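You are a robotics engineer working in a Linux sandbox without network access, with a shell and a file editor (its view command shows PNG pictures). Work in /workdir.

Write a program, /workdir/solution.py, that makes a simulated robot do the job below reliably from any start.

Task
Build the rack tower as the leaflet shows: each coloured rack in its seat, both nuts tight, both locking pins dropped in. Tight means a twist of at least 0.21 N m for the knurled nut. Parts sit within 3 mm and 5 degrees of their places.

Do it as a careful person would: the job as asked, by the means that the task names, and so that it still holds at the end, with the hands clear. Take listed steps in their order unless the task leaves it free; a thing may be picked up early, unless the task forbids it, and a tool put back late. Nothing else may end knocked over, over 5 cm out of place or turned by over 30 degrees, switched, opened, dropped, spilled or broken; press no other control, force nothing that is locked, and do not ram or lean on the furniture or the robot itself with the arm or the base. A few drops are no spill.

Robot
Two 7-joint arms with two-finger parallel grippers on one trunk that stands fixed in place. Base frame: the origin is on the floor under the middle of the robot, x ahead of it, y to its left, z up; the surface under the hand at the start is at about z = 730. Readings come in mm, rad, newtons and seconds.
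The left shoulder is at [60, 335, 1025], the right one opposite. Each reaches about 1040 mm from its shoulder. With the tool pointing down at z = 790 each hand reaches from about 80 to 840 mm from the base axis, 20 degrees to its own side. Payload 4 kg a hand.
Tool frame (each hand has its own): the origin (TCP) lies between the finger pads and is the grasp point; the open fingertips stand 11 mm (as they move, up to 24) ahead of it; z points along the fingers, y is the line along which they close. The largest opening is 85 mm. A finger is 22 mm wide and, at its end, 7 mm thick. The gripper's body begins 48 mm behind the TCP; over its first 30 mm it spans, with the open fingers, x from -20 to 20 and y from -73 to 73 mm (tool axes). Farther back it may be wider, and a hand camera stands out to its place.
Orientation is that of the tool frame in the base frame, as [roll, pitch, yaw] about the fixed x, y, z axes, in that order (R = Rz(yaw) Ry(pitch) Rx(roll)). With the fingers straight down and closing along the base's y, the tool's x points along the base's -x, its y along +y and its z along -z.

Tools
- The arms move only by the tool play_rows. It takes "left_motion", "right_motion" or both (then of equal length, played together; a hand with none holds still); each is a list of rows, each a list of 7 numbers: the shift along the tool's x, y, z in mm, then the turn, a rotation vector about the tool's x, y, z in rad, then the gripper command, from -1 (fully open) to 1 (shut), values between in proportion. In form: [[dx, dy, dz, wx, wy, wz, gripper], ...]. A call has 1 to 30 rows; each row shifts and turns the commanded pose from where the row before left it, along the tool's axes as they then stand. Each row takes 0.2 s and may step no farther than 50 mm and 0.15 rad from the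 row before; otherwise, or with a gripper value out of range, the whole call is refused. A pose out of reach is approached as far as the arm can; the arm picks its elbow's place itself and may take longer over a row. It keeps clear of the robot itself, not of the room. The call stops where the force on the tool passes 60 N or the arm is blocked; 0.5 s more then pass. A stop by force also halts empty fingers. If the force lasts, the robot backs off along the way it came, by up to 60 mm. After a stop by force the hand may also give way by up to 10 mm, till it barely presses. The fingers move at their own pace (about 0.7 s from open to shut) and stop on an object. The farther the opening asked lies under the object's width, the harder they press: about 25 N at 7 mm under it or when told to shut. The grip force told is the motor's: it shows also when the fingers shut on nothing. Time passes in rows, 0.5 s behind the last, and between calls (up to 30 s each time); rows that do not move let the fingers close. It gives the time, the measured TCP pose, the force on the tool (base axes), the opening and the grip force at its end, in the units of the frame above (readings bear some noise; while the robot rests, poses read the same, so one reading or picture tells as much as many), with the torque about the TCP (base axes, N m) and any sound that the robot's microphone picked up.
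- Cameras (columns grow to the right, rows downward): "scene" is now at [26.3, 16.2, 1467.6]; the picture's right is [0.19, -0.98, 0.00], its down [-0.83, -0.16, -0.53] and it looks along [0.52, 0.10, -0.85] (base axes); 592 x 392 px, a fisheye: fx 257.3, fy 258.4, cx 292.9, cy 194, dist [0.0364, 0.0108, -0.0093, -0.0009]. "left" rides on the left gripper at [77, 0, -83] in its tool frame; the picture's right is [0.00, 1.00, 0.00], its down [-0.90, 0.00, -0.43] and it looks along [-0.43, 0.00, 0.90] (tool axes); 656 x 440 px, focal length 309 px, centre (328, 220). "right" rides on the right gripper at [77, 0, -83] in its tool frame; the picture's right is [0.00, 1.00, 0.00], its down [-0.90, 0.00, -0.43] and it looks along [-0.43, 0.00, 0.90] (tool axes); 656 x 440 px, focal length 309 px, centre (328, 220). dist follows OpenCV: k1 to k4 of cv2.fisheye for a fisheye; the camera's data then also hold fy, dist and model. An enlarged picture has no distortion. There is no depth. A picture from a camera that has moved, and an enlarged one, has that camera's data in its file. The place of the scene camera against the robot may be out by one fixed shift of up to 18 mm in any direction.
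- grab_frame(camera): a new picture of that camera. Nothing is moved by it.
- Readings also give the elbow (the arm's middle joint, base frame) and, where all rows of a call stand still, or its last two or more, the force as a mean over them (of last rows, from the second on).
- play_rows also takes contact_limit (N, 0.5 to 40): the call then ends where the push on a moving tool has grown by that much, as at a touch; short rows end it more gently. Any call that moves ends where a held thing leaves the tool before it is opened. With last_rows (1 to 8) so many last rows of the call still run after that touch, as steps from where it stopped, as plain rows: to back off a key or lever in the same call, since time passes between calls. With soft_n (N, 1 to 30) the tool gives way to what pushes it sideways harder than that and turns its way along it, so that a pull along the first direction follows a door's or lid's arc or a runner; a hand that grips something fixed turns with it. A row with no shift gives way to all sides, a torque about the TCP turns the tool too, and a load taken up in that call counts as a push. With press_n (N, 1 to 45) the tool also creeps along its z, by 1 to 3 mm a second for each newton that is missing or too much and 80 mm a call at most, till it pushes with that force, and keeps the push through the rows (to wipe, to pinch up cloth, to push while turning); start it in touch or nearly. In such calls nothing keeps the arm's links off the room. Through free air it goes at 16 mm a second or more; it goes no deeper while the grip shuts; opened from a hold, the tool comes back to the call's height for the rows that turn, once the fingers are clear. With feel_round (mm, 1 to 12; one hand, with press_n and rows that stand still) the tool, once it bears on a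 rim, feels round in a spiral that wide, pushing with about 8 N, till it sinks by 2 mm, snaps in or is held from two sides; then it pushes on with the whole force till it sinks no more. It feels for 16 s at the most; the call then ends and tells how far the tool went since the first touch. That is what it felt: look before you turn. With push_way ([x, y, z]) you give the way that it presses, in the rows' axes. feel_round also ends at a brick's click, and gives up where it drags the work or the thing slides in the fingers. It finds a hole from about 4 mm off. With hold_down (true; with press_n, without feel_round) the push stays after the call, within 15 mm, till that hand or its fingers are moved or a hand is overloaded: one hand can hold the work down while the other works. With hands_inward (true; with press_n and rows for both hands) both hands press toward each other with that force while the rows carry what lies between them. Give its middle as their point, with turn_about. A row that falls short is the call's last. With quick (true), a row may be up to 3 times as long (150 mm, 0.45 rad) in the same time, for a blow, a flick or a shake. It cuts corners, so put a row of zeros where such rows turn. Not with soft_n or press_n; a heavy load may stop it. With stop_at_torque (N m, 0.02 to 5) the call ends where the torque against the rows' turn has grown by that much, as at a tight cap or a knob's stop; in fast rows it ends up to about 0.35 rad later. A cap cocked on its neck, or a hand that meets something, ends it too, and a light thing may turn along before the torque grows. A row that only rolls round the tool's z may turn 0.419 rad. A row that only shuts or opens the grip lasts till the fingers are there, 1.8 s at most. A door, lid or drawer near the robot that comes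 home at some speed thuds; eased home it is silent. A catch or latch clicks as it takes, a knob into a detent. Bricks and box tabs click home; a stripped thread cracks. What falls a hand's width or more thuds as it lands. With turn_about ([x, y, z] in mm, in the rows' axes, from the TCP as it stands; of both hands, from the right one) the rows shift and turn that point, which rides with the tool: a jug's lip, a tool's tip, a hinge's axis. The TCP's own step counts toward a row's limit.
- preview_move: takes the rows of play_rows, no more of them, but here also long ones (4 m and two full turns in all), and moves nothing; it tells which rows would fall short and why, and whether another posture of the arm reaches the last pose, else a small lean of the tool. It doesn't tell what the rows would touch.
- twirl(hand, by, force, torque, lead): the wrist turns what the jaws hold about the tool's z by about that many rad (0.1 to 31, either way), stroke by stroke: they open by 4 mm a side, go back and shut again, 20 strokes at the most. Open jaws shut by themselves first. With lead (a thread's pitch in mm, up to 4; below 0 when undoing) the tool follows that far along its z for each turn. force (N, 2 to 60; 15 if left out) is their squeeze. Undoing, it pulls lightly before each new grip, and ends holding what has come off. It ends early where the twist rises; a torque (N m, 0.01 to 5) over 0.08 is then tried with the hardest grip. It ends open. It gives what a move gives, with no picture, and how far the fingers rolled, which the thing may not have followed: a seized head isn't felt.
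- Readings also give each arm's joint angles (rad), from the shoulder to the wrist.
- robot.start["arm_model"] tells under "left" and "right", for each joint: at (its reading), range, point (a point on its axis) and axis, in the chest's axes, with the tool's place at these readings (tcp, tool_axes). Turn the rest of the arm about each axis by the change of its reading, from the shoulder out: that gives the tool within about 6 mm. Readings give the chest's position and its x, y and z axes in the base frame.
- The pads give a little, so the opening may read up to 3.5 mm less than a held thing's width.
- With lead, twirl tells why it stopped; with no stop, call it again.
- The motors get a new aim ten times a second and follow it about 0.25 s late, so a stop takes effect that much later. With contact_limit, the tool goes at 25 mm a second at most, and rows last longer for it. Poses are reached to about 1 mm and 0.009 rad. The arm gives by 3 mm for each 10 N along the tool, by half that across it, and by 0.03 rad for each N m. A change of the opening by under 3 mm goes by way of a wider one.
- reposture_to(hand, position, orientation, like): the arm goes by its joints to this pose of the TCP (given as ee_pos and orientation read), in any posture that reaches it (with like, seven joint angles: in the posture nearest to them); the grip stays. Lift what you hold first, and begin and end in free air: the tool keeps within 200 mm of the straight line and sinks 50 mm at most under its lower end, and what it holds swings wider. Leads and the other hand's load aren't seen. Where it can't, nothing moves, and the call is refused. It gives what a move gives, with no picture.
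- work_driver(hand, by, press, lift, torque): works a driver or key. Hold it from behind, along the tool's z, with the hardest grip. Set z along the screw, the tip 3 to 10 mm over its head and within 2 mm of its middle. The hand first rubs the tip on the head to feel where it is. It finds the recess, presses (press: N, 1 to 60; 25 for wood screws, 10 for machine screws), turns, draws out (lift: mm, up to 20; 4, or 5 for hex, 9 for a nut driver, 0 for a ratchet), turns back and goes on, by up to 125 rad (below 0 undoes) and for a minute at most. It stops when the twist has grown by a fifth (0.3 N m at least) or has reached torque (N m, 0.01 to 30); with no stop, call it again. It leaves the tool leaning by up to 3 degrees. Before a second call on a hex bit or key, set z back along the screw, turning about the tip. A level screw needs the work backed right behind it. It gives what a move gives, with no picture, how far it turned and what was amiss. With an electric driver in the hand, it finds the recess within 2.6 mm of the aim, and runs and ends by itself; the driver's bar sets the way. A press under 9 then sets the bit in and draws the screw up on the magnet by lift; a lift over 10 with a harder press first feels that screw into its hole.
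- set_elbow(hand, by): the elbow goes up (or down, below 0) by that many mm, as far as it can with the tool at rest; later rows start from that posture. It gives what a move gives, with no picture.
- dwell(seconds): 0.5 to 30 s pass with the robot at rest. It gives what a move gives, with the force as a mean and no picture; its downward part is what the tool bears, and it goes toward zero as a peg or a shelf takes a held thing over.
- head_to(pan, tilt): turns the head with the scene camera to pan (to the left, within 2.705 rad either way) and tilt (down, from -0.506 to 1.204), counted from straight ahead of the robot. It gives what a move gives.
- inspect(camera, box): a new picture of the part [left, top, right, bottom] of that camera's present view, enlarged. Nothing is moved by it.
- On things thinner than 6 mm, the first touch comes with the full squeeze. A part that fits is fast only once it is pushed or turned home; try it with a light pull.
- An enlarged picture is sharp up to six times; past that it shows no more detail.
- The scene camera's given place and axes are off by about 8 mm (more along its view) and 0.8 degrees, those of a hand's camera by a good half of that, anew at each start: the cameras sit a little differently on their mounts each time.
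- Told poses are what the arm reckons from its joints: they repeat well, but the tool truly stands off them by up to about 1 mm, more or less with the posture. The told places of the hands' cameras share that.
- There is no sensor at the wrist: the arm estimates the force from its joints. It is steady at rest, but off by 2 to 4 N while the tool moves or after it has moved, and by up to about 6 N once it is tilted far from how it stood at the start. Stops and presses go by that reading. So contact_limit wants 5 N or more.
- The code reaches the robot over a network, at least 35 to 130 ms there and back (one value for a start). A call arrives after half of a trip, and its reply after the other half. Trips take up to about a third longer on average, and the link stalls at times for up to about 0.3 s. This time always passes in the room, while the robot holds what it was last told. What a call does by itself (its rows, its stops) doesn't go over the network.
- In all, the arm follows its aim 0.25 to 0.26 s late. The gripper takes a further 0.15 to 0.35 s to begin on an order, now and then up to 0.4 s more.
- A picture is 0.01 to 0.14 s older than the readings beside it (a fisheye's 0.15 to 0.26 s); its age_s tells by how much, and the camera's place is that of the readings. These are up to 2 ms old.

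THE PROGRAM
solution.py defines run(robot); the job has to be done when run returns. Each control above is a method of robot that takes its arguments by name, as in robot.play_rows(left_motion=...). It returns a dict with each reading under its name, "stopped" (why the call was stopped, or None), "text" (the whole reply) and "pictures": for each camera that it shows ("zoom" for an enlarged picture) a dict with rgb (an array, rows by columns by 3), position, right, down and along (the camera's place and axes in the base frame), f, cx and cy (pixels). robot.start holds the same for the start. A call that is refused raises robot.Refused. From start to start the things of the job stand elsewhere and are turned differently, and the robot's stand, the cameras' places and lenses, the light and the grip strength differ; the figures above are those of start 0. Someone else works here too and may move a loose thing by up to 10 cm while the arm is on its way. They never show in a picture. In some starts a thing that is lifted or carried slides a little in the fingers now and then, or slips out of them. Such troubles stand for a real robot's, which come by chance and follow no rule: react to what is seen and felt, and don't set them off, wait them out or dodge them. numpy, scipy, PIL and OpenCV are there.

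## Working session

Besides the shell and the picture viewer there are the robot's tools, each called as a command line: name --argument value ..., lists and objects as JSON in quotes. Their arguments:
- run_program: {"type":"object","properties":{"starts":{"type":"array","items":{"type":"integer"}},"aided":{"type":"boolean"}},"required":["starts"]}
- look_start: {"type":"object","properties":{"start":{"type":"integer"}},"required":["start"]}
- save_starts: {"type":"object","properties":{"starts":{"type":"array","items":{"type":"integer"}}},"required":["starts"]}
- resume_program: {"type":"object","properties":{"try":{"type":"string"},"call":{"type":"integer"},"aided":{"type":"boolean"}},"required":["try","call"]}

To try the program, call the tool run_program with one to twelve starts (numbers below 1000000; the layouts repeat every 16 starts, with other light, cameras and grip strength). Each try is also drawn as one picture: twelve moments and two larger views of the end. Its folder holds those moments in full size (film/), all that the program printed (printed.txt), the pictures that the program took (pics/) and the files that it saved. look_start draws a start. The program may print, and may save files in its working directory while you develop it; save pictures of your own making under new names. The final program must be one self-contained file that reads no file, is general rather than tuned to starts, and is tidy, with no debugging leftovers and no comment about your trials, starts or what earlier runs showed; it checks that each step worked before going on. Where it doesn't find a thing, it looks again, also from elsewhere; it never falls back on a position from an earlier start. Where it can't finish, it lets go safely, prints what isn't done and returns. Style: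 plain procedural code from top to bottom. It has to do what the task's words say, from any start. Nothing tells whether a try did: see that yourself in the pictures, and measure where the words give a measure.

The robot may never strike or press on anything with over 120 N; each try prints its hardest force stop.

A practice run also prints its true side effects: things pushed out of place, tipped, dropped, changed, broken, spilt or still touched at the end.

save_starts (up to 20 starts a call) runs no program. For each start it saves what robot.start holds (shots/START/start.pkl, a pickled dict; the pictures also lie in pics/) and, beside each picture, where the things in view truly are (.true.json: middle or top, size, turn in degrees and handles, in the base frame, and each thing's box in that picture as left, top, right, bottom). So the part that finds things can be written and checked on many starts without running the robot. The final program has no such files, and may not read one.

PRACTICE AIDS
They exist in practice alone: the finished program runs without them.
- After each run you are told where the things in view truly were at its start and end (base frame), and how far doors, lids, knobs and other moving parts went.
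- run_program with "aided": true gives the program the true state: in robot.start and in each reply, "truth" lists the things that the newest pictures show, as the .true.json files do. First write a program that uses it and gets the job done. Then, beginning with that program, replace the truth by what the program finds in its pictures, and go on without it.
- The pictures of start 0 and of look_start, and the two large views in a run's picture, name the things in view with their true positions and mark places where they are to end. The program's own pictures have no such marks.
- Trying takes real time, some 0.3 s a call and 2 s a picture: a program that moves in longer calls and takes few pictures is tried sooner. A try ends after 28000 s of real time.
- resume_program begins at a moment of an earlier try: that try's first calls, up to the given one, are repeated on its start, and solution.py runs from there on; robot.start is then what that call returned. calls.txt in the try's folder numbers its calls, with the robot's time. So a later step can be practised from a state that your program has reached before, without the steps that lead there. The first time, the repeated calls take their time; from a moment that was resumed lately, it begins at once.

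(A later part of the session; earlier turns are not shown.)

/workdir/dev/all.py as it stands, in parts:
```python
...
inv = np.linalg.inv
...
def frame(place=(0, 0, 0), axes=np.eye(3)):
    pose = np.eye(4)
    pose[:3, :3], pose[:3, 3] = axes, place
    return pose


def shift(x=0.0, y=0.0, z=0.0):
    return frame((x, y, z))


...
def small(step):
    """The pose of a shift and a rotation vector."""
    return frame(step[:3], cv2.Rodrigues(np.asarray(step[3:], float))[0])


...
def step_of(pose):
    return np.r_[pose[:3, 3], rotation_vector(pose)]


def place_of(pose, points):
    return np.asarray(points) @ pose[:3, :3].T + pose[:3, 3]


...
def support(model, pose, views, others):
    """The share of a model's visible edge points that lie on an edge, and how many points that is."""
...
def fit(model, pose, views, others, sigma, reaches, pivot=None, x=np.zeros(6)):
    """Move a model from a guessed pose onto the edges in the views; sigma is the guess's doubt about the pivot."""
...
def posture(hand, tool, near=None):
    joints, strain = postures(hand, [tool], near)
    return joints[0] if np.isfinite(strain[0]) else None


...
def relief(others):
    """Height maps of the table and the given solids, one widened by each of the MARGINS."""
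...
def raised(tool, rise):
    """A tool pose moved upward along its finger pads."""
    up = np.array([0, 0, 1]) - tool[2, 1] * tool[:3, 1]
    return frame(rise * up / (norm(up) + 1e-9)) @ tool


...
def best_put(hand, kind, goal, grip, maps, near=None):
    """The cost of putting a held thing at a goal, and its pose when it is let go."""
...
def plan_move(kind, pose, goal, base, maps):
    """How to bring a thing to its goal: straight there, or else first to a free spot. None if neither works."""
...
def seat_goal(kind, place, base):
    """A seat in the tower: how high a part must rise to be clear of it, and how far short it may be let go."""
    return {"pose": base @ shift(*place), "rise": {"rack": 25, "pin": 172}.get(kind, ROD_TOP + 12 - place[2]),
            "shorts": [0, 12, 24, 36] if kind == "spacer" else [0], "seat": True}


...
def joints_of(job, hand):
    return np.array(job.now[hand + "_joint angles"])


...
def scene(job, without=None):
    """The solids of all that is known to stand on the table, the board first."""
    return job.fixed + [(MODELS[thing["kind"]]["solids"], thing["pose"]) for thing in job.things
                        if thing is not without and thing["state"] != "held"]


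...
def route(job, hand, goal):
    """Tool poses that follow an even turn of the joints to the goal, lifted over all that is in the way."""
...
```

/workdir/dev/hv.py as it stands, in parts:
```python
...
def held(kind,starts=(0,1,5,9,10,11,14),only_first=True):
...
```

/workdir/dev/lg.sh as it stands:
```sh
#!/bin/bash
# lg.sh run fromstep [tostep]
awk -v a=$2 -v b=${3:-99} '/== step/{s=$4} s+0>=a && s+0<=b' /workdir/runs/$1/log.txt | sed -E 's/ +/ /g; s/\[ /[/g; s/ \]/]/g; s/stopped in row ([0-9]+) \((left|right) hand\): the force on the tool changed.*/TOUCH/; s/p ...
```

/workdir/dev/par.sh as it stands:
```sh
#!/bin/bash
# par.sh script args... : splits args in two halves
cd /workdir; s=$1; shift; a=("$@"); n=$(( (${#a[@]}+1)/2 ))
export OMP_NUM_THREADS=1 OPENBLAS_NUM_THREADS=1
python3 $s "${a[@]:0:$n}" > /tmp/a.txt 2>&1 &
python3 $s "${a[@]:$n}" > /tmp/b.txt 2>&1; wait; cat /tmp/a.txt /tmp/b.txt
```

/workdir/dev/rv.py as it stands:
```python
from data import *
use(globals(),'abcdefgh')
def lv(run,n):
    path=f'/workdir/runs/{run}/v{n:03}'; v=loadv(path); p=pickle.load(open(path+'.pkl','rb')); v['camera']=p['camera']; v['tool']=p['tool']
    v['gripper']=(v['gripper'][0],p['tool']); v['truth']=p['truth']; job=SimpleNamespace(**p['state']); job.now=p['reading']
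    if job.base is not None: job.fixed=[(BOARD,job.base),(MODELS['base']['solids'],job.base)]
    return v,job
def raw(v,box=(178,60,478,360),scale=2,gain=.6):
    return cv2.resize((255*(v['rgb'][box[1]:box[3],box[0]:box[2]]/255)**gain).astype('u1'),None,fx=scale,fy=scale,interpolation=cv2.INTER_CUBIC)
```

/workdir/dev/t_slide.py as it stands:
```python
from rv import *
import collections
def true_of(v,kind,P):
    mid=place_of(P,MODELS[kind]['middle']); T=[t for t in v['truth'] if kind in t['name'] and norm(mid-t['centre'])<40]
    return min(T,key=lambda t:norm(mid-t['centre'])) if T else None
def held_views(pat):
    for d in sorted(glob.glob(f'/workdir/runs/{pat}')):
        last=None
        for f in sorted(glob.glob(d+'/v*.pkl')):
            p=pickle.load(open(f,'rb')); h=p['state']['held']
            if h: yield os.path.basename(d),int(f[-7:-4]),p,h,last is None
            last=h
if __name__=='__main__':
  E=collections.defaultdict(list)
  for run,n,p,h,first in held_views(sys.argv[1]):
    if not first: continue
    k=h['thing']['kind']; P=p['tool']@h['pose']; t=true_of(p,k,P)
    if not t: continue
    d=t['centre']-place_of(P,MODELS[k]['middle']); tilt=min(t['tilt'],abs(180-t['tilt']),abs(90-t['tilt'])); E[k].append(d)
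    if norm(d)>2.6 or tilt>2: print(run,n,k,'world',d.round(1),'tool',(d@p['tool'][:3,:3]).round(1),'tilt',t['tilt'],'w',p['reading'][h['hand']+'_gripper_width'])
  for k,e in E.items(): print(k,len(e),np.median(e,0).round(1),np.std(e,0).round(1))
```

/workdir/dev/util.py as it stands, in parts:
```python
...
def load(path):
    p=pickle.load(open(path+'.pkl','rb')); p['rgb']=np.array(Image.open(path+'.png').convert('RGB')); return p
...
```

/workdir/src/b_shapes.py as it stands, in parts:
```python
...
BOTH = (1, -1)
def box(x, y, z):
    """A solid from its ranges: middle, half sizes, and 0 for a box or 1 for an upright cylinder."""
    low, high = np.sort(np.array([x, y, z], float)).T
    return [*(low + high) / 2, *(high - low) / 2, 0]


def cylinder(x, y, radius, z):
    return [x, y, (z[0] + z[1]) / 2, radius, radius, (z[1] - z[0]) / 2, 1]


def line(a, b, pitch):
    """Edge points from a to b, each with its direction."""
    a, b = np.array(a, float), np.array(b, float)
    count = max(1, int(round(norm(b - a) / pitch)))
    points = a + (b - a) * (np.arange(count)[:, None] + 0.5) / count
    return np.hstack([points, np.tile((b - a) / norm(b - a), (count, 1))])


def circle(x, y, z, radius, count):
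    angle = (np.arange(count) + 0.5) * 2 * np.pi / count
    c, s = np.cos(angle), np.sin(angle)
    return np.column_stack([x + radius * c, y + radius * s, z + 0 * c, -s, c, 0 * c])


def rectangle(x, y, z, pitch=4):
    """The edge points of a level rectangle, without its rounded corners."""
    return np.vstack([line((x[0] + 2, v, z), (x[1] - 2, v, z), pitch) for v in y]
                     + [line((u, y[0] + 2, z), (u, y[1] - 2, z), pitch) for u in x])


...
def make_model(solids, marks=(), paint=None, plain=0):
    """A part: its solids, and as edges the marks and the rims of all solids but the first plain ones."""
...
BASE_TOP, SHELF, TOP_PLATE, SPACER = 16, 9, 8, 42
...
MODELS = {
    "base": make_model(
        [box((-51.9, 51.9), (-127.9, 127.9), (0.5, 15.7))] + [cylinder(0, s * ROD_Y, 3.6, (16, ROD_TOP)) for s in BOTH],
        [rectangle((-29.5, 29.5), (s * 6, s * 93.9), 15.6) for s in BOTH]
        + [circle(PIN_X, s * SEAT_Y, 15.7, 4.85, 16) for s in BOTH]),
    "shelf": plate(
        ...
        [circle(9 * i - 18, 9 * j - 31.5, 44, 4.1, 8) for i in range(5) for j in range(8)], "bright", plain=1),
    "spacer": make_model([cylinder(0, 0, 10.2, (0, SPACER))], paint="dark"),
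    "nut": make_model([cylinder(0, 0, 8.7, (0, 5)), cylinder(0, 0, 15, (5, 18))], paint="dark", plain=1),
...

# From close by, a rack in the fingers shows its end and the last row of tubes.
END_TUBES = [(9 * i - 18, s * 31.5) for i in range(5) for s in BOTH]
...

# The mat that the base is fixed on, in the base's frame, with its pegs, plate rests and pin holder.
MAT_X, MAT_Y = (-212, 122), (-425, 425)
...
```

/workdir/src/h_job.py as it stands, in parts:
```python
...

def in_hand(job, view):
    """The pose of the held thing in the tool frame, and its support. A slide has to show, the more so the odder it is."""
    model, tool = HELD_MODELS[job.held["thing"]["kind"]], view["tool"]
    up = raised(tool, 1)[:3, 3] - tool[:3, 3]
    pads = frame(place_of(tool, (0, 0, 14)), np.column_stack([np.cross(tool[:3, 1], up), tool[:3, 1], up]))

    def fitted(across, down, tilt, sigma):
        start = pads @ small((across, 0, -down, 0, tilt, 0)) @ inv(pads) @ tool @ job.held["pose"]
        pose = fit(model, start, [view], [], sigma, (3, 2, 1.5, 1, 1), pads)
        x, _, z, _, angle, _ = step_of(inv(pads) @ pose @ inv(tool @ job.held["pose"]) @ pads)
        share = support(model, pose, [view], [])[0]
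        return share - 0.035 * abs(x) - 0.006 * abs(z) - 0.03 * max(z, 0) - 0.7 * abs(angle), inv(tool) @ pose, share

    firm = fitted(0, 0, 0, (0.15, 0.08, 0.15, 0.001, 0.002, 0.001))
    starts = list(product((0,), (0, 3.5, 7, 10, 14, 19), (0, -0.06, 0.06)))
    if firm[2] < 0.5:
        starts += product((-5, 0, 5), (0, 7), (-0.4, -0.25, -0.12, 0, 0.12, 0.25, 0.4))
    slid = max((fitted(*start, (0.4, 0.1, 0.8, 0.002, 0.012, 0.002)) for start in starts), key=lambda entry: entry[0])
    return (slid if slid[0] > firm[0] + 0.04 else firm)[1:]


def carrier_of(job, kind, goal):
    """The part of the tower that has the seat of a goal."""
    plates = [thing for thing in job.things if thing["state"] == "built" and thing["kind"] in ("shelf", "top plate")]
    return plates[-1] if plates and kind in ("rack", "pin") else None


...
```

```bash
cd /workdir; python3 - <<'E'
p='/workdir/src/b_shapes.py'; s=open(p).read()
old=s[s.index('# From close by, a rack'):s.index('# The mat that the base')]
new='''# In the fingers, from close by, the bores show, and of a rack its end with the last row of tubes.
END_TUBES = [(9 * i - 18, s * 31.5) for i in range(5) for s in BOTH]
HELD_MODELS = dict(
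    MODELS,
    spacer=make_model([cylinder(0, 0, 9.9, (0, SPACER))],
                      [circle(0, 0, z, radius, 24) for z in (0, SPACER) for radius in (5.6, 9.7)]),
    nut=make_model([cylinder(0, 0, 14.75, (4.8, 18))], [circle(0, 0, 18, 4.35, 12), circle(0, 0, 18, 14.55, 16)]),
    rack=make_model(
        [box((-26, 26), (-40.9, 40.9), (0, 23)), box((-21, 21), (-27, 27), (23, 43.5))]
        + [cylinder(x, y, 4, (23, 43.9)) for x, y in END_TUBES],
        [circle(x, y, z, 3.9, 10) for x, y in END_TUBES for z in (24.2, 37.5, 43.9)]
        + [line((a * 25.8, b * 40.9, 2), (a * 25.8, b * 40.9, 22), 2) for a in BOTH for b in BOTH]
        + [rectangle((-25.8, 25.8), (-40.9, 40.9), z, pitch) for z, pitch in ((0, 2), (23, 4))], plain=12))

'''
s=s.replace(old,new).replace("cylinder(0, 0, 10.2, (0, SPACER))","cylinder(0, 0, 10.15, (0, SPACER))"); open(p,'w').write(s)
p='/workdir/src/h_job.py'; s=open(p).read()
old=s[s.index('def in_hand('):s.index('def carrier_of(')]
new='''def in_hand(job, view):
    """The pose of the held thing in the tool frame, and its support. A slide has to show, the more so the odder it is."""
    kind, tool = job.held["thing"]["kind"], view["tool"]
    model, before = HELD_MODELS[kind], tool @ job.held["pose"]
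    up = raised(tool, 1)[:3, 3] - tool[:3, 3]
    pads = frame(place_of(tool, (0, 0, 14)), np.column_stack([np.cross(tool[:3, 1], up), tool[:3, 1], up]))
    tilts = (0,) if kind in ("pin", "nut") else (0, -0.06, 0.06)

    def fitted(across, down, tilt):
        start = pads @ small((across, 0, -down, 0, tilt, 0)) @ inv(pads) @ before
        sigma = (0.3, 0.1, 0.3, 0.005 if kind == "pin" else 0.002, 0.004 if len(tilts) > 1 else 1e-4, 0.002)
        pose = fit(model, start, [view], [], sigma, (3, 2, 1.5, 1, 1), pads)
        x, _, z, _, angle, _ = step_of(inv(pads) @ pose @ inv(before) @ pads)
        share = support(model, pose, [view], [])[0]
        return share - 0.025 * abs(x) - 0.006 * abs(z) - 0.03 * max(z, 0) - abs(angle), inv(tool) @ pose, share

    best = fitted(0, 0, 0)
    for starts, enough in ((product((0, -2.5, 2.5), (0, 3.5, 7, 11), tilts), 0.75),
                           (product((0, -6, 6), (0, 7, 14, 19), [k * tilt for k in (1, 3, 5) for tilt in tilts]), 0.45)):
        if best[2] < enough:
            slid = max((fitted(*start) for start in set(starts)), key=lambda entry: entry[0])
            best = slid if slid[0] > best[0] + 0.03 else best
    return best[1:]


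'''
s=s.replace(old,new); open(p,'w').write(s)
E
time dev/par.sh dev/t_ih5.py 0 1 3 5 9 10 11 14 > /tmp/o.txt; wc -l /tmp/o.txt; grep -E 'BAD|nut|pin' /tmp/o.txt | sed -E 's/ +/ /g' | sort
```

```text
106 /tmp/o.txt
nut 0 108 moved [ 0.8 0.2 0.4 -0. ] 0.58 0.1s err [0. 0. 0.] None | sim [ 0.4 0.1 -0.4 -0.9] 0.58 
nut 10 78 moved [ 0.2 -0.9 0.2 0. ] 0.63 0.1s err [0. 0. 0.] None | sim [ 0.1 -0.5 -0.5 0.4] 0.65 
nut 10 81 moved [0.5 0.7 0.9 0. ] 0.56 0.1s err [0. 0. 0.] None | sim [ 0.2 0.2 -0.3 -1.7] 0.56 
nut 5 114 moved [ 0.7 -0.3 0.9 -0. ] 0.53 0.1s err [0. 0. 0.] None | sim [ 0.2 -0.2 -0.1 -2. ] 0.53 SIMBAD
nut 5 99 moved [ 0. 0.3 -0.1 -0. ] 0.63 0.1s err [0. 0. 0.] None | sim [-0.1 0. -0. 1.2] 0.64 
pin 10 88 moved [-1.6 2. -3.7 -0. ] 0.74 0.1s err [0.7 0.1 2.8] 1 | sim [-0.5 0.2 -0.4 -0.4] 0.79 BAD 
pin 5 121 moved [ 0.2 0.9 -0.2 -0. ] 0.66 0.1s err [ 0.3 -1.3 -0.8] 0 | sim [-1.5 -0.8 -0.6 -1.1] 0.75 SIMBAD
pin 5 125 moved [-0.4 -0.2 0. 0. ] 0.84 0.0s err [-0.1 -0.1 0.4] 0 | sim [-1.4 0. -0.5 -0.8] 0.81 SIMBAD
rack 0 101 moved [-0.1 0.3 0.5 0. ] 0.78 0.0s err [ 0.9 -2. -0. ] 0 | sim [-0. -0.5 2.8 -1.9] 0.80 BAD SIMBAD
rack 0 77 moved [ 0.3 -0.3 0.8 0.3] 0.86 0.0s err [-0.2 -0.1 -0.2] 0 | sim [ 0.1 0.7 2.4 -2. ] 0.86 SIMBAD
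rack 0 94 moved [-0.2 1.1 0.8 -0. ] 0.68 0.7s err [ 0.3 -1.9 -0.1] 0 | sim [-0.1 0.1 0.3 -0.5] 0.77 BAD 
rack 1 44 moved [-0.1 1. 0.8 0.3] 0.69 0.7s err [ 0.7 -0.4 -0.5] 1 | sim [-0.1 -0.9 2.3 -1.8] 0.70 SIMBAD
rack 1 48 moved [-0.3 -0.3 0.3 0.2] 0.68 0.7s err [ 0.4 -1.6 0.1] 0 | sim [-0.1 -1.1 1.7 -0.8] 0.72 SIMBAD
rack 10 69 moved [ 0.1 -0. 0.4 0.3] 0.82 0.0s err [0.4 0.6 0.7] 0 | sim [ 0.1 0.6 2.9 -1.1] 0.83 SIMBAD
rack 11 37 moved [-0.2 -1. 0.5 0.2] 0.73 0.8s err [ 0.3 0.7 -0. ] 0 | sim [-0.1 0.8 2.2 -1.5] 0.74 SIMBAD
rack 11 52 moved [-0.1 -0.9 0.2 0.1] 0.76 0.0s err [1. 1. 0.2] 0 | sim [-0.2 -0.5 3.2 -1.7] 0.81 SIMBAD
rack 3 31 moved [-0.1 0.4 1.4 0.6] 0.74 0.7s err [-0.7 -0.9 1.3] 0 | sim [-0.1 -1.2 2.2 -1.1] 0.75 SIMBAD
rack 3 39 moved [-0.1 -0.1 0.9 0.6] 0.77 0.0s err [-0.8 -1.6 0.5] 1 | sim [-0. -2. 3.3 -1.5] 0.79 SIMBAD
rack 3 63 moved [-0. 0.2 -0. 0.1] 0.81 0.0s err [-0.5 -0.4 -2.6] 0 | sim [ 0. -0.4 6.3 -1.1] 0.82 BAD SIMBAD
rack 9 28 moved [0.1 0.2 0.4 0. ] 0.74 0.7s err [0.1 0.6 1.1] 0 | sim [0.2 0.3 2.8 1.1] 0.74 SIMBAD
shelf 0 84 moved [ 1.4 -0.1 -3.7 -0. ] 0.57 0.7s err [-0. -0.1 -2.6] 2 | sim [-0.4 -0.1 -1.4 2.4] 0.66 BAD SIMBAD
shelf 11 40 moved [ 0. -0.1 0.4 0.1] 0.59 0.7s err [ 0.4 -0. -0.2] 0 | sim [ 0.6 0.1 2.5 -0.2] 0.62 SIMBAD
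shelf 3 50 moved [-0.8 -0. 0.8 -0. ] 0.56 0.7s err [-0.3 0.1 0.6] 0 | sim [1.3 0. 3. 0.8] 0.62 SIMBAD
shelf 3 69 moved [-1.2 0. 1.8 -3.5] 0.65 0.8s err [ 0.6 -0.1 0.1] 0 | sim [0.7 0. 0.9 4.6] 0.67 SIMBAD
shelf 5 53 moved [-1.3 0. 0.9 -0.1] 0.61 0.7s err [-0.2 -0.7 1. ] 0 | sim [ 0.4 -0.1 2.3 2.5] 0.58 SIMBAD
shelf 5 73 moved [-0.2 -0. 1. 0.1] 0.68 0.7s err [-0.4 -0.7 -0.5] 0 | sim [-0.2 0. 0.1 -2.2] 0.66 SIMBAD
shelf 9 34 moved [-0.4 -0.1 0.5 -0.3] 0.60 0.7s err [0.2 0.8 0.6] 0 | sim [ 1.6 -0. 2.2 2.6] 0.68 SIMBAD
spacer 0 41 moved [ 0.3 0.4 -0. 0. ] 0.87 0.0s err [-0.4 -0.7 0.5] 1 | sim [ 0.4 -0.5 2.3 0.9] 0.88 SIMBAD
spacer 0 69 moved [ 1.2 -1.4 0.6 -0.1] 0.75 0.0s err [ 0.3 0.2 -0.1] 0 | sim [-0.1 0.5 2.2 0.5] 0.76 SIMBAD
spacer 0 91 moved [0.1 0.4 0.3 0.2] 0.82 0.0s err [ 0.3 -0.7 0.7] 0 | sim [ 0. -0.7 3. -0.8] 0.82 SIMBAD
spacer 10 57 moved [-0.6 -0.5 -0.5 0.3] 0.86 0.0s err [0.6 0.7 0.4] 0 | sim [-0.4 -0.6 2.4 1.1] 0.86 SIMBAD
spacer 11 26 moved [ 0.1 -0.3 0.4 -0.3] 0.86 0.0s err [ 0.9 -0.2 0. ] 0 | sim [-0.8 0.6 3. 0.9] 0.88 SIMBAD
spacer 14 22 moved [ 0. 0.2 -0. 0. ] 0.89 0.0s err [ 0.6 0.8 -0.7] 0 | sim [-0.8 -1.3 5.8 2.2] 0.75 SIMBAD
spacer 14 25 moved [ 1.4 -1.2 0.7 -0. ] 0.84 0.0s err [ 0.1 -0.3 0.3] 1 | sim [-0.4 0.4 2.6 0.9] 0.87 SIMBAD
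spacer 3 22 moved [-0.3 -0.1 0.2 -0.1] 0.87 0.0s err [-1.7 0.7 1. ] 0 | sim [-0.7 0.1 2. -0.2] 0.87 BAD SIMBAD
spacer 3 53 moved [0.2 0.1 0.4 0.6] 0.71 0.3s err [-1. 1.1 1.6] 0 | sim [ 0.6 0.5 3. -0.3] 0.75 SIMBAD
spacer 3 72 moved [-0.6 -0.1 0.1 2.8] 0.58 0.3s err [-0.2 0.9 3.5] 1 | sim [ 0.8 0.4 5.8 -1.6] 0.67 BAD SIMBAD
spacer 5 22 moved [ 0.2 0.2 0.4 -0.2] 0.87 0.0s err [ 0.6 -0. -0.2] 0 | sim [-1. -1. 6. 2.2] 0.78 SIMBAD
spacer 5 33 moved [ 1.1 1. 0.9 -0.4] 0.88 0.0s err [ 0.4 -0.3 -0.2] 1 | sim [-1.2 -1.2 5.9 2. ] 0.76 SIMBAD
spacer 5 37 moved [ 0.1 0.3 0.3 -0.2] 0.86 0.0s err [-0. -0.9 1.1] 1 | sim [-1.3 0. 5.9 1.1] 0.81 SIMBAD
spacer 5 58 moved [-0.5 -0.7 0.3 0.3] 0.75 0.3s err [ 0.2 0.3 -0.4] 0 | sim [ 0.6 0.1 2.6 -0.5] 0.75 SIMBAD
spacer 5 63 moved [ 0.2 -0.5 0.7 0.5] 0.83 0.0s err [-0.2 1.4 0.5] 0 | sim [-0.2 0.4 2.3 -0.4] 0.83 SIMBAD
spacer 9 25 moved [-0.1 0. 0.3 -0.5] 0.88 0.0s err [0.5 0.9 0.7] 0 | sim [0.1 0.5 2.2 0.1] 0.89 SIMBAD
spacer 9 38 moved [ 0.6 -0.4 0.3 0.3] 0.84 0.0s err [0.3 0.8 1.4] 0 | sim [ 0.5 -0.4 2.3 -0. ] 0.85 SIMBAD
spacer 9 67 moved [-0.1 0.2 0.4 0.2] 0.79 0.0s err [0.1 1. 1.2] 0 | sim [ 0.2 -0.5 2.6 -0.5] 0.81 SIMBAD
real	0m41.986s
user	1m13.009s
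sys	0m0.285s
```

```bash
cd /workdir; grep -h -B3 -A1 -E 'PREVIEW|REFUSED' runs/012_start*/log.txt | grep -v -E '^--|track|seat|STOCK|in_hand' | sed -E 's/ +/ /g' | cut -c1-330 | head -40; tail -8 runs/012_start14/calls.txt | cut -c1-400
```

```text
271 #170 play_rows {'contact_limit': 12} F [ 2. -1.5 -0.6] w 74.9 
278 took True w 52.8
278 PREVIEW left hand would fall short: row 16, 17, 18, 19, 20, 21, 22, 23, 24, 25, 26, 27, 28 (row 16: joint 7 at its end (1 is at the shoulder); short by 15.0 mm and 0.087 rad; another posture of the arm reaches the last pose)
281 REFUSED reposture_to it found no way there; nothing moved
281 Traceback (most recent call last):
167 270.0 s play_rows
168 271.2 s dwell
169 271.3 s grab_frame
170 274.9 s play_rows
171 276.8 s play_rows
172 277.9 s play_rows
173 278.1 s preview_move
174 280.9 s play_rows
```

```bash
cd /workdir; grep -h 'travel' runs/012_start{0,1,3,5,11,14}/log.txt | sed -E 's/ +/ /g' | cut -c1-200 | head -30; python3 - <<'E'
import pickle
s=pickle.load(open('/workdir/shots/0/start.pkl','rb'))
for h in ('left','right'): print([j['range'] for j in s['arm_model'][h]['joints']] if 'joints' in s['arm_model'][h] else s['arm_model'][h])
E
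```

```text
66 travel right True [ 324. -80. 1033.] [-2. 0.4 -0.4 -0.3 -0. -0. ] [ 0.18 0.04 -0.91 1.98 0.48 0.99 -1.32]
200 travel right True [441. -26. 815.] [-0.2 0.6 0.7 0.1 -0.1 -0.4] [-0.3 1.66 -1.65 1.39 0.85 1.39 1.33]
302 travel right True [563. -42. 967.] [-0. -0.5 -0.5 -0. -0.2 -0.2] [-0.54 0.82 -1.13 2. -0.6 -0.03 1.51]
584 travel left False [570. 81. 967.] [-39.2 207.9 22.9 2.8 0.6 3.2] [-0.21 0.5 -0.52 1.45 0.3 1.28 -0.41]
721 travel right False [570. 31. 904.] [ 26.3 -70.2 70.2 0.3 0.1 13.5] [ 0.61 0.79 0.29 0.92 -0.21 1.46 -1.71]
250 travel right True [511. -23. 967.] [-0. 0.7 2.2 -0.3 0.1 -0.2] [ 1.61 1.05 1.17 1.4 0.05 1.12 -1.57]
404 travel left True [639. -18. 844.] [ 0.4 0.4 0. 0.2 -0.1 -0.1] [-0.19 1.43 -1.16 0.94 0.2 1.1 1.54]
414 travel left True [523. 204. 967.] [ 0.1 0.7 -0.6 -0.1 0.2 -0.3] [-0.78 1.17 -1.3 1.41 0.13 1.25 1.57]
60 travel right True [ 324. -80. 1033.] [ 0.7 -0.1 1.1 -0.1 -0.1 -0. ] [ 0.22 0.03 -0.85 1.97 0.47 0.99 -1.3 ]
47 travel left True [532. 117. 994.] [-0.1 -0.3 0.1 -0. -0.1 0.1] [-0.1 0.25 -0.62 2.08 0.8 0.22 -0.75]
152 travel right True [612. 184. 967.] [ 0.6 0.6 -0.6 -0. 0.1 -0. ] [ 0.6 0.7 -0.21 1.6 -0.47 -0.12 0.59]
167 travel right True [610. 193. 972.] [-0.1 0.3 1.4 0.1 0.2 -0.2] [ 1.46 1.06 1.1 1.13 -0.31 0.73 -0.83]
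65 travel right True [ 324. -80. 1033.] [ 0.3 0.1 0.4 0.1 -0.2 0. ] [ 0.23 0.03 -0.84 1.98 0.47 0.98 -1.3 ]
182 travel left True [443. 112. 844.] [ 0.2 0.8 -0.1 0. -0.3 0. ] [ 1.41 1.45 1.39 1.25 -0.46 1.64 -1.79]
250 travel left False [620. 133. 801.] [-13.1 -59.7 169.9 5.2 -12.4 -82.5] [ 0.48 0.74 0.2 1.01 -0.23 1.37 -0.41]
 elif not travel(job, hand, above):
 File "solution.py", line 1104, in travel
{'at': [-0.04503, 0.37542, -0.74438, 1.48772, 0.25604, 1.37759, 2.4281], 'range': [[-3.05433, 3.05433], [-2.19911, 2.19911], [-3.05433, 3.05433], [0.03491, 2.53073], [-3.05433, 3.05433], [-2.04204, 2.04204], [-3.05433, 3.05433]], 'point': [[60.0, 330.0, -128.4], [59.8, 335.4, 0.0], [136.5, 345.2, 195.7], [209.8, 343.8, 393.0], [360.6, 205.0, 354.7], [439.1, 136.8, 334.4], [439.1, 136.7, 166.9]], 'axis': [[0.0, 0.0, -1.0], [-0.045, 0.999, 0.0], [0.3663, 0.0165, 0.9304], [0.5966, 0.7631, -0.2484], [0.742, -0.6425, -0.1916], [0.6546, 0.7559, 0.0002], [0.0004, -0.0001, -1.0]], 'slides': [False, False, False, False, False, False, False], 'tcp': [439.1, 136.7, 24.9], 'tool_axes': [[-1.0, 0.0002, -0.0004], [0.0002, 1.0, -0.0001], [0.0004, -0.0001, -1.0]]}
{'at': [-0.48677, 0.31154, -1.11073, 1.56416, 0.28135, 1.43955, 2.50088], 'range': [[-3.05433, 3.05433], [-2.19911, 2.19911], [-3.05433, 3.05433], [0.03491, 2.53073], [-3.05433, 3.05433], [-2.04204, 2.04204], [-3.05433, 3.05433]], 'point': [[60.0, -330.0, -128.4], [57.5, -334.8, 0.0], [111.5, -370.6, 200.3], [165.0, -395.7, 402.3], [327.1, -267.0, 376.9], [411.2, -204.0, 363.2], [411.3, -203.9, 195.7]], 'axis': [[0.0, 0.0, 1.0], [0.4678, 0.8838, 0.0], [-0.2709, 0.1434, -0.9519], [-0.546, 0.7915, 0.2746], [-0.7945, -0.5932, 0.1299], [-0.5983, 0.8012, -0.0006], [-0.0013, -0.0001, 1.0]], 'slides': [False, False, False, False, False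, False, False], 'tcp': [411.5, -203.8, 53.7], 'tool_axes': [[-1.0, -0.0008, -0.0013], [-0.0008, 1.0, 0.0001], [0.0013, 0.0001, -1.0]]}
```

```bash
cd /workdir; W=170 dev/lg.sh 012_start14 3 | head -32; cat > dev/t_14.py <<'E'
from t_slide import *
v,job=lv('012_start14',36); hand='left'; now=joints_of(job,hand); print(now)
T=[t for t in job.things if t['name']=='blue rack'][0]; goal=seat_goal('rack',(0,50,10),job.base)
plan=plan_move('rack',T['pose'],goal,job.base,relief(scene(job,T))); print(plan['hand'],plan['cost'])
maps=relief(scene(job,T)); c,aim=best_put(hand,'rack',plan['goal'],plan['grip'],maps,v['tool']); g=shift(z=25)@aim@plan['grip']['pose']; print(c,posture(hand,g,now),posture(hand,g))
E
python3 dev/t_14.py
```

```text
205 == step 3 call 124 ('rack', 'blue rack', (0, 50, 10))
205 take blue rack [415 -8 737] left cost 0.6 lean [-9 9 90] seat
210 v28 track blue rack [415 -8 737] [0.3 0.4 0 0 0 -0.2] sup 0.83 true[0 0 1] tilt 0
210 #129 c12 F [3.6 -2.2 -0.7] w 74.9 
217 took True w 52.8
222 v29 in_hand [2 0.2 6.7 0.1 -0.3 0] sup 0.80 1.0s true[0 1 0] tilt 1
222 seat [-0.1 0.28 0]
226 v30 in_hand [0 0 0 0 0 0] sup 0.81 0.0s true[0 0 0] tilt 0
226 seat [-0.12 0.31 0]
227 #140 c10 F [1.7 -2.1 2.8] w 52.8 
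228 left 0.6 off [0.1 -0.5 0.6 -0.2 -0.1 -0.2]
232 v31 track blue rack [620 230 747] [-0.2 0.7 0 0 0 0.2] sup 0.88 true[0 0 1] tilt 0
232 == step 4 call 144 ('rack', 'red rack', (0, -50, 10))
232 take red rack [590 -75 737] left cost 0.1 lean [-9 9 90] seat
237 v32 track red rack [590 -75 737] [0.2 0.9 0 0 0 0] sup 0.83 true[0 0 1] tilt 0
237 #149 c12 F [1.6 -2.8 1.7] w 75.2 
243 took True w 45.9
243 #153 play_rows {} F [1.8 -1.2 -1.4] w 0.0 stopped in row 28 (left hand): the held thing left the tool; the commanded pose is now the measured one heard: thud
250 travel left False [620 133 801] [-13.1 -59.7 169.9 5.2 -12.4 -82.5] [0.48 0.74 0.2 1.01 -0.23 1.37 -0.41]
262 STOCK 3 views 1s {}
262 take red rack [637 -32 737] left cost 0.3 lean [-9 9 90] seat
271 v36 track red rack [637 -32 737] [0.6 -0.3 0 0 0 0] sup 0.84 true[0 1 1] tilt 0
271 #170 c12 F [2 -1.5 -0.6] w 74.9 
278 took True w 52.8
278 PREVIEW left hand would fall short: row 16, 17, 18, 19, 20, 21, 22, 23, 24, 25, 26, 27, 28 (row 16: joint 7 at its end (1 is at the shoulder); short by 15.0 mm and 0.
281 REFUSED reposture_to it found no way there; nothing moved
281 Traceback (most recent call last):
 File "solution.py", line 1499, in run
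 try: _run(_Spy(robot))
 ~~~~^^^^^^^^^^^^^
 File "solution.py", line 1428, in run
 if not build(job, *step):
[ 0.251  1.061 -0.805  1.101  0.862  1.08   2.461]
left 0.06066494179739594
0.2245420816613269 [ 0.466  0.923  0.327  1.287 -0.067  1.013  1.352] [0.3   0.902 0.    1.287 0.234 1.028 1.143]
```

```bash
cd /workdir; cat > dev/t_14.py <<'E'
from t_slide import *
v,job=lv('012_start14',36); hand='left'; now=joints_of(job,hand); print(now)
T=[t for t in job.things if t['name']=='red rack'][0]; goal=seat_goal('rack',(0,-50,10),job.base)
plan=plan_move('rack',T['pose'],goal,job.base,relief(scene(job,T))); print(plan['hand'],plan['cost'])
maps=relief(scene(job,T)); c,aim=best_put(hand,'rack',plan['goal'],plan['grip'],maps,v['tool']); g=shift(z=25)@aim@plan['grip']['pose']; print(c,posture(hand,g,now),posture(hand,g))
for p in route(job,hand,g)[::3]: print(p[:3,3].round(),np.degrees(np.arctan2(p[1,0],p[0,0])).round(),np.degrees(np.arccos(-p[2,2])).round())
E
python3 dev/t_14.py
```

```text
[ 0.251  1.061 -0.805  1.101  0.862  1.08   2.461]
left 0.29325051391956314
0.15270758820699926 [ 0.415  0.906  0.332  1.33   2.568 -0.97   1.699] [ 0.242  0.883  0.     1.33  -0.262  0.895 -1.651]
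[634. -31. 885.] 159.0 12.0
[729. -21. 915.] 155.0 30.0
[794. -26. 944.] 143.0 44.0
[822. -42. 968.] 124.0 53.0
[816. -56. 971.] 106.0 55.0
[783. -52. 948.] 94.0 50.0
[731. -13. 921.] 89.0 39.0
[667.  64. 963.] 89.0 23.0
[620. 133. 801.] 90.0 12.0
```

```bash
cd /workdir; W=150 dev/lg.sh 012_start5 16 17 | grep -v -E 'TEXT|twirl' | head -60
```

```text
770 == step 16 call 493 ('nut', 'nut', (0, 112, 168))
770 take nut [385 37 730] left cost 0.0 lean [0 0 0] seat
781 v94 track nut [385 37 730] [0.8 0.3 0 0 0 0] sup 0.42 true[3 0 5] tilt 90
795 STOCK 3 views 1s {}
795 took False w 85.0
795 take nut [558 -183 737] left cost 0.7 lean [0 0 0] seat
802 v98 track nut [558 -183 737] [-0.6 0 0 0 0 0] sup 0.72 
802 #516 c12 F [0.3 2.2 1.6] w 49.3 
807 took True w 30.1
812 v99 in_hand [2 0 -1.1 0 -1.9 0] sup 0.63 0.3s true[-232 -157 -197] tilt 90
812 seat [-0.32 0.33 0]
814 v100 in_hand [-0.3 0 -0.3 0 0 0] sup 0.57 0.3s true[-232 -155 -195] tilt 90
814 seat [-0.37 0.2 0]
816 #527 c10 F [0.6 1.4 2.2] w 30.1 TOUCH
818 left 8.2 off [0.3 0.6 8.2 0.2 -0.2 0]
1001 v101 track nut [621 192 905] [-0.8 -0.7 0 0 0 0] sup 0.43 true[-231 -155 -170] tilt 90
1001 == step 17 call 534 ('nut', 'nut', (0, -112, 168))
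1001 take nut [399 38 745] right cost 4.4 lean [0 -50 0] relay [461 30 737]
1013 v102 track nut [399 38 745] [-1.8 0.6 0 -3.4 -0.2 -0.7] sup 0.54 
1013 #541 c12 F [2 -0.8 2.3] w 45.1 
1019 took True w 29.7
1028 v103 in_hand [2.4 0.1 -1.1 0 -1.7 0] sup 0.40 0.3s true[1 0 -1] tilt 0
1035 v104 in_hand [-1.3 0.1 1.8 0 0.3 0] sup 0.62 0.3s true[0 0 1] tilt 89
1036 #555 c10 F [0.4 -0.1 2.2] w 29.7 
1038 left -0.3 off [0.7 -0.1 -0.3 -0.1 -0.1 0.2]
1042 v105 track nut [461 19 752] [1 0.8 -0.2 0.2 -9.2 1.9] sup 0.62 
1042 take nut [462 20 752] left cost 4.3 lean [0 -50 0] relay [461 30 737]
1053 v106 track nut [462 20 752] [-0.5 -0.5 0 -0.1 3.4 -1.2] sup 0.59 
1053 #566 c12 F [0.8 0.4 0.3] w 45.8 
1059 took True w 30.1
1065 v107 in_hand [0.2 -0.1 -2.1 0 -2.3 0] sup 0.41 0.3s 
1073 v108 in_hand [0.1 0 0.1 0 0 0] sup 0.62 0.3s 
1075 #578 c10 F [0.6 -0.4 3.5] w 30.1 TOUCH
1078 left 1.0 off [-0.4 -0.2 1 0.1 0.2 -0.1]
1081 v109 track nut [461 19 752] [-1.4 -1 -0.2 0.1 -9.2 0.7] sup 0.61 
1081 take nut [459 18 752] left cost 4.3 lean [0 -50 0] relay [461 30 737]
1084 v110 track nut [459 18 752] [-0.2 -0.2 0 0 3.4 -0.5] sup 0.65 
1084 #587 c12 F [-0.6 0.8 1.2] w 45.5 
1090 took True w 29.7
1096 v111 in_hand [-0.5 -0.1 -0.6 0 -0.3 0] sup 0.35 0.3s 
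1097 #595 c10 F [1.6 0.7 2.2] w 29.7 
1099 left -0.1 off [-0.8 -0.1 -0.1 0.2 0.4 -0.3]
1102 v112 track nut [461 30 737] [-1.5 -1.9 0 0 0 0] sup 0.37 
1102 take nut [459 28 737] right cost 0.0 lean [0 0 0] seat
1115 v113 track nut [459 28 737] [0.1 1.6 0 0 0 0] sup 0.54 true[0 -1 1] tilt 0
1115 #606 c12 F [0.5 0.7 1.3] w 49.7 
1121 took True w 29.7
1126 v114 in_hand [-0.7 0 -1 0 -0.3 0] sup 0.45 0.4s 
1126 seat [0.06 0.6 0]
1127 #614 c10 F [0.7 0.2 1.2] w 29.7 TOUCH
1129 left 8.1 off [0 -0.6 8.1 0.3 -0.1 0.2]
1311 v115 track nut [621 -32 905] [-0.8 -1.2 0 0 0 0] sup 0.59 true[0 1 1] tilt 0
```

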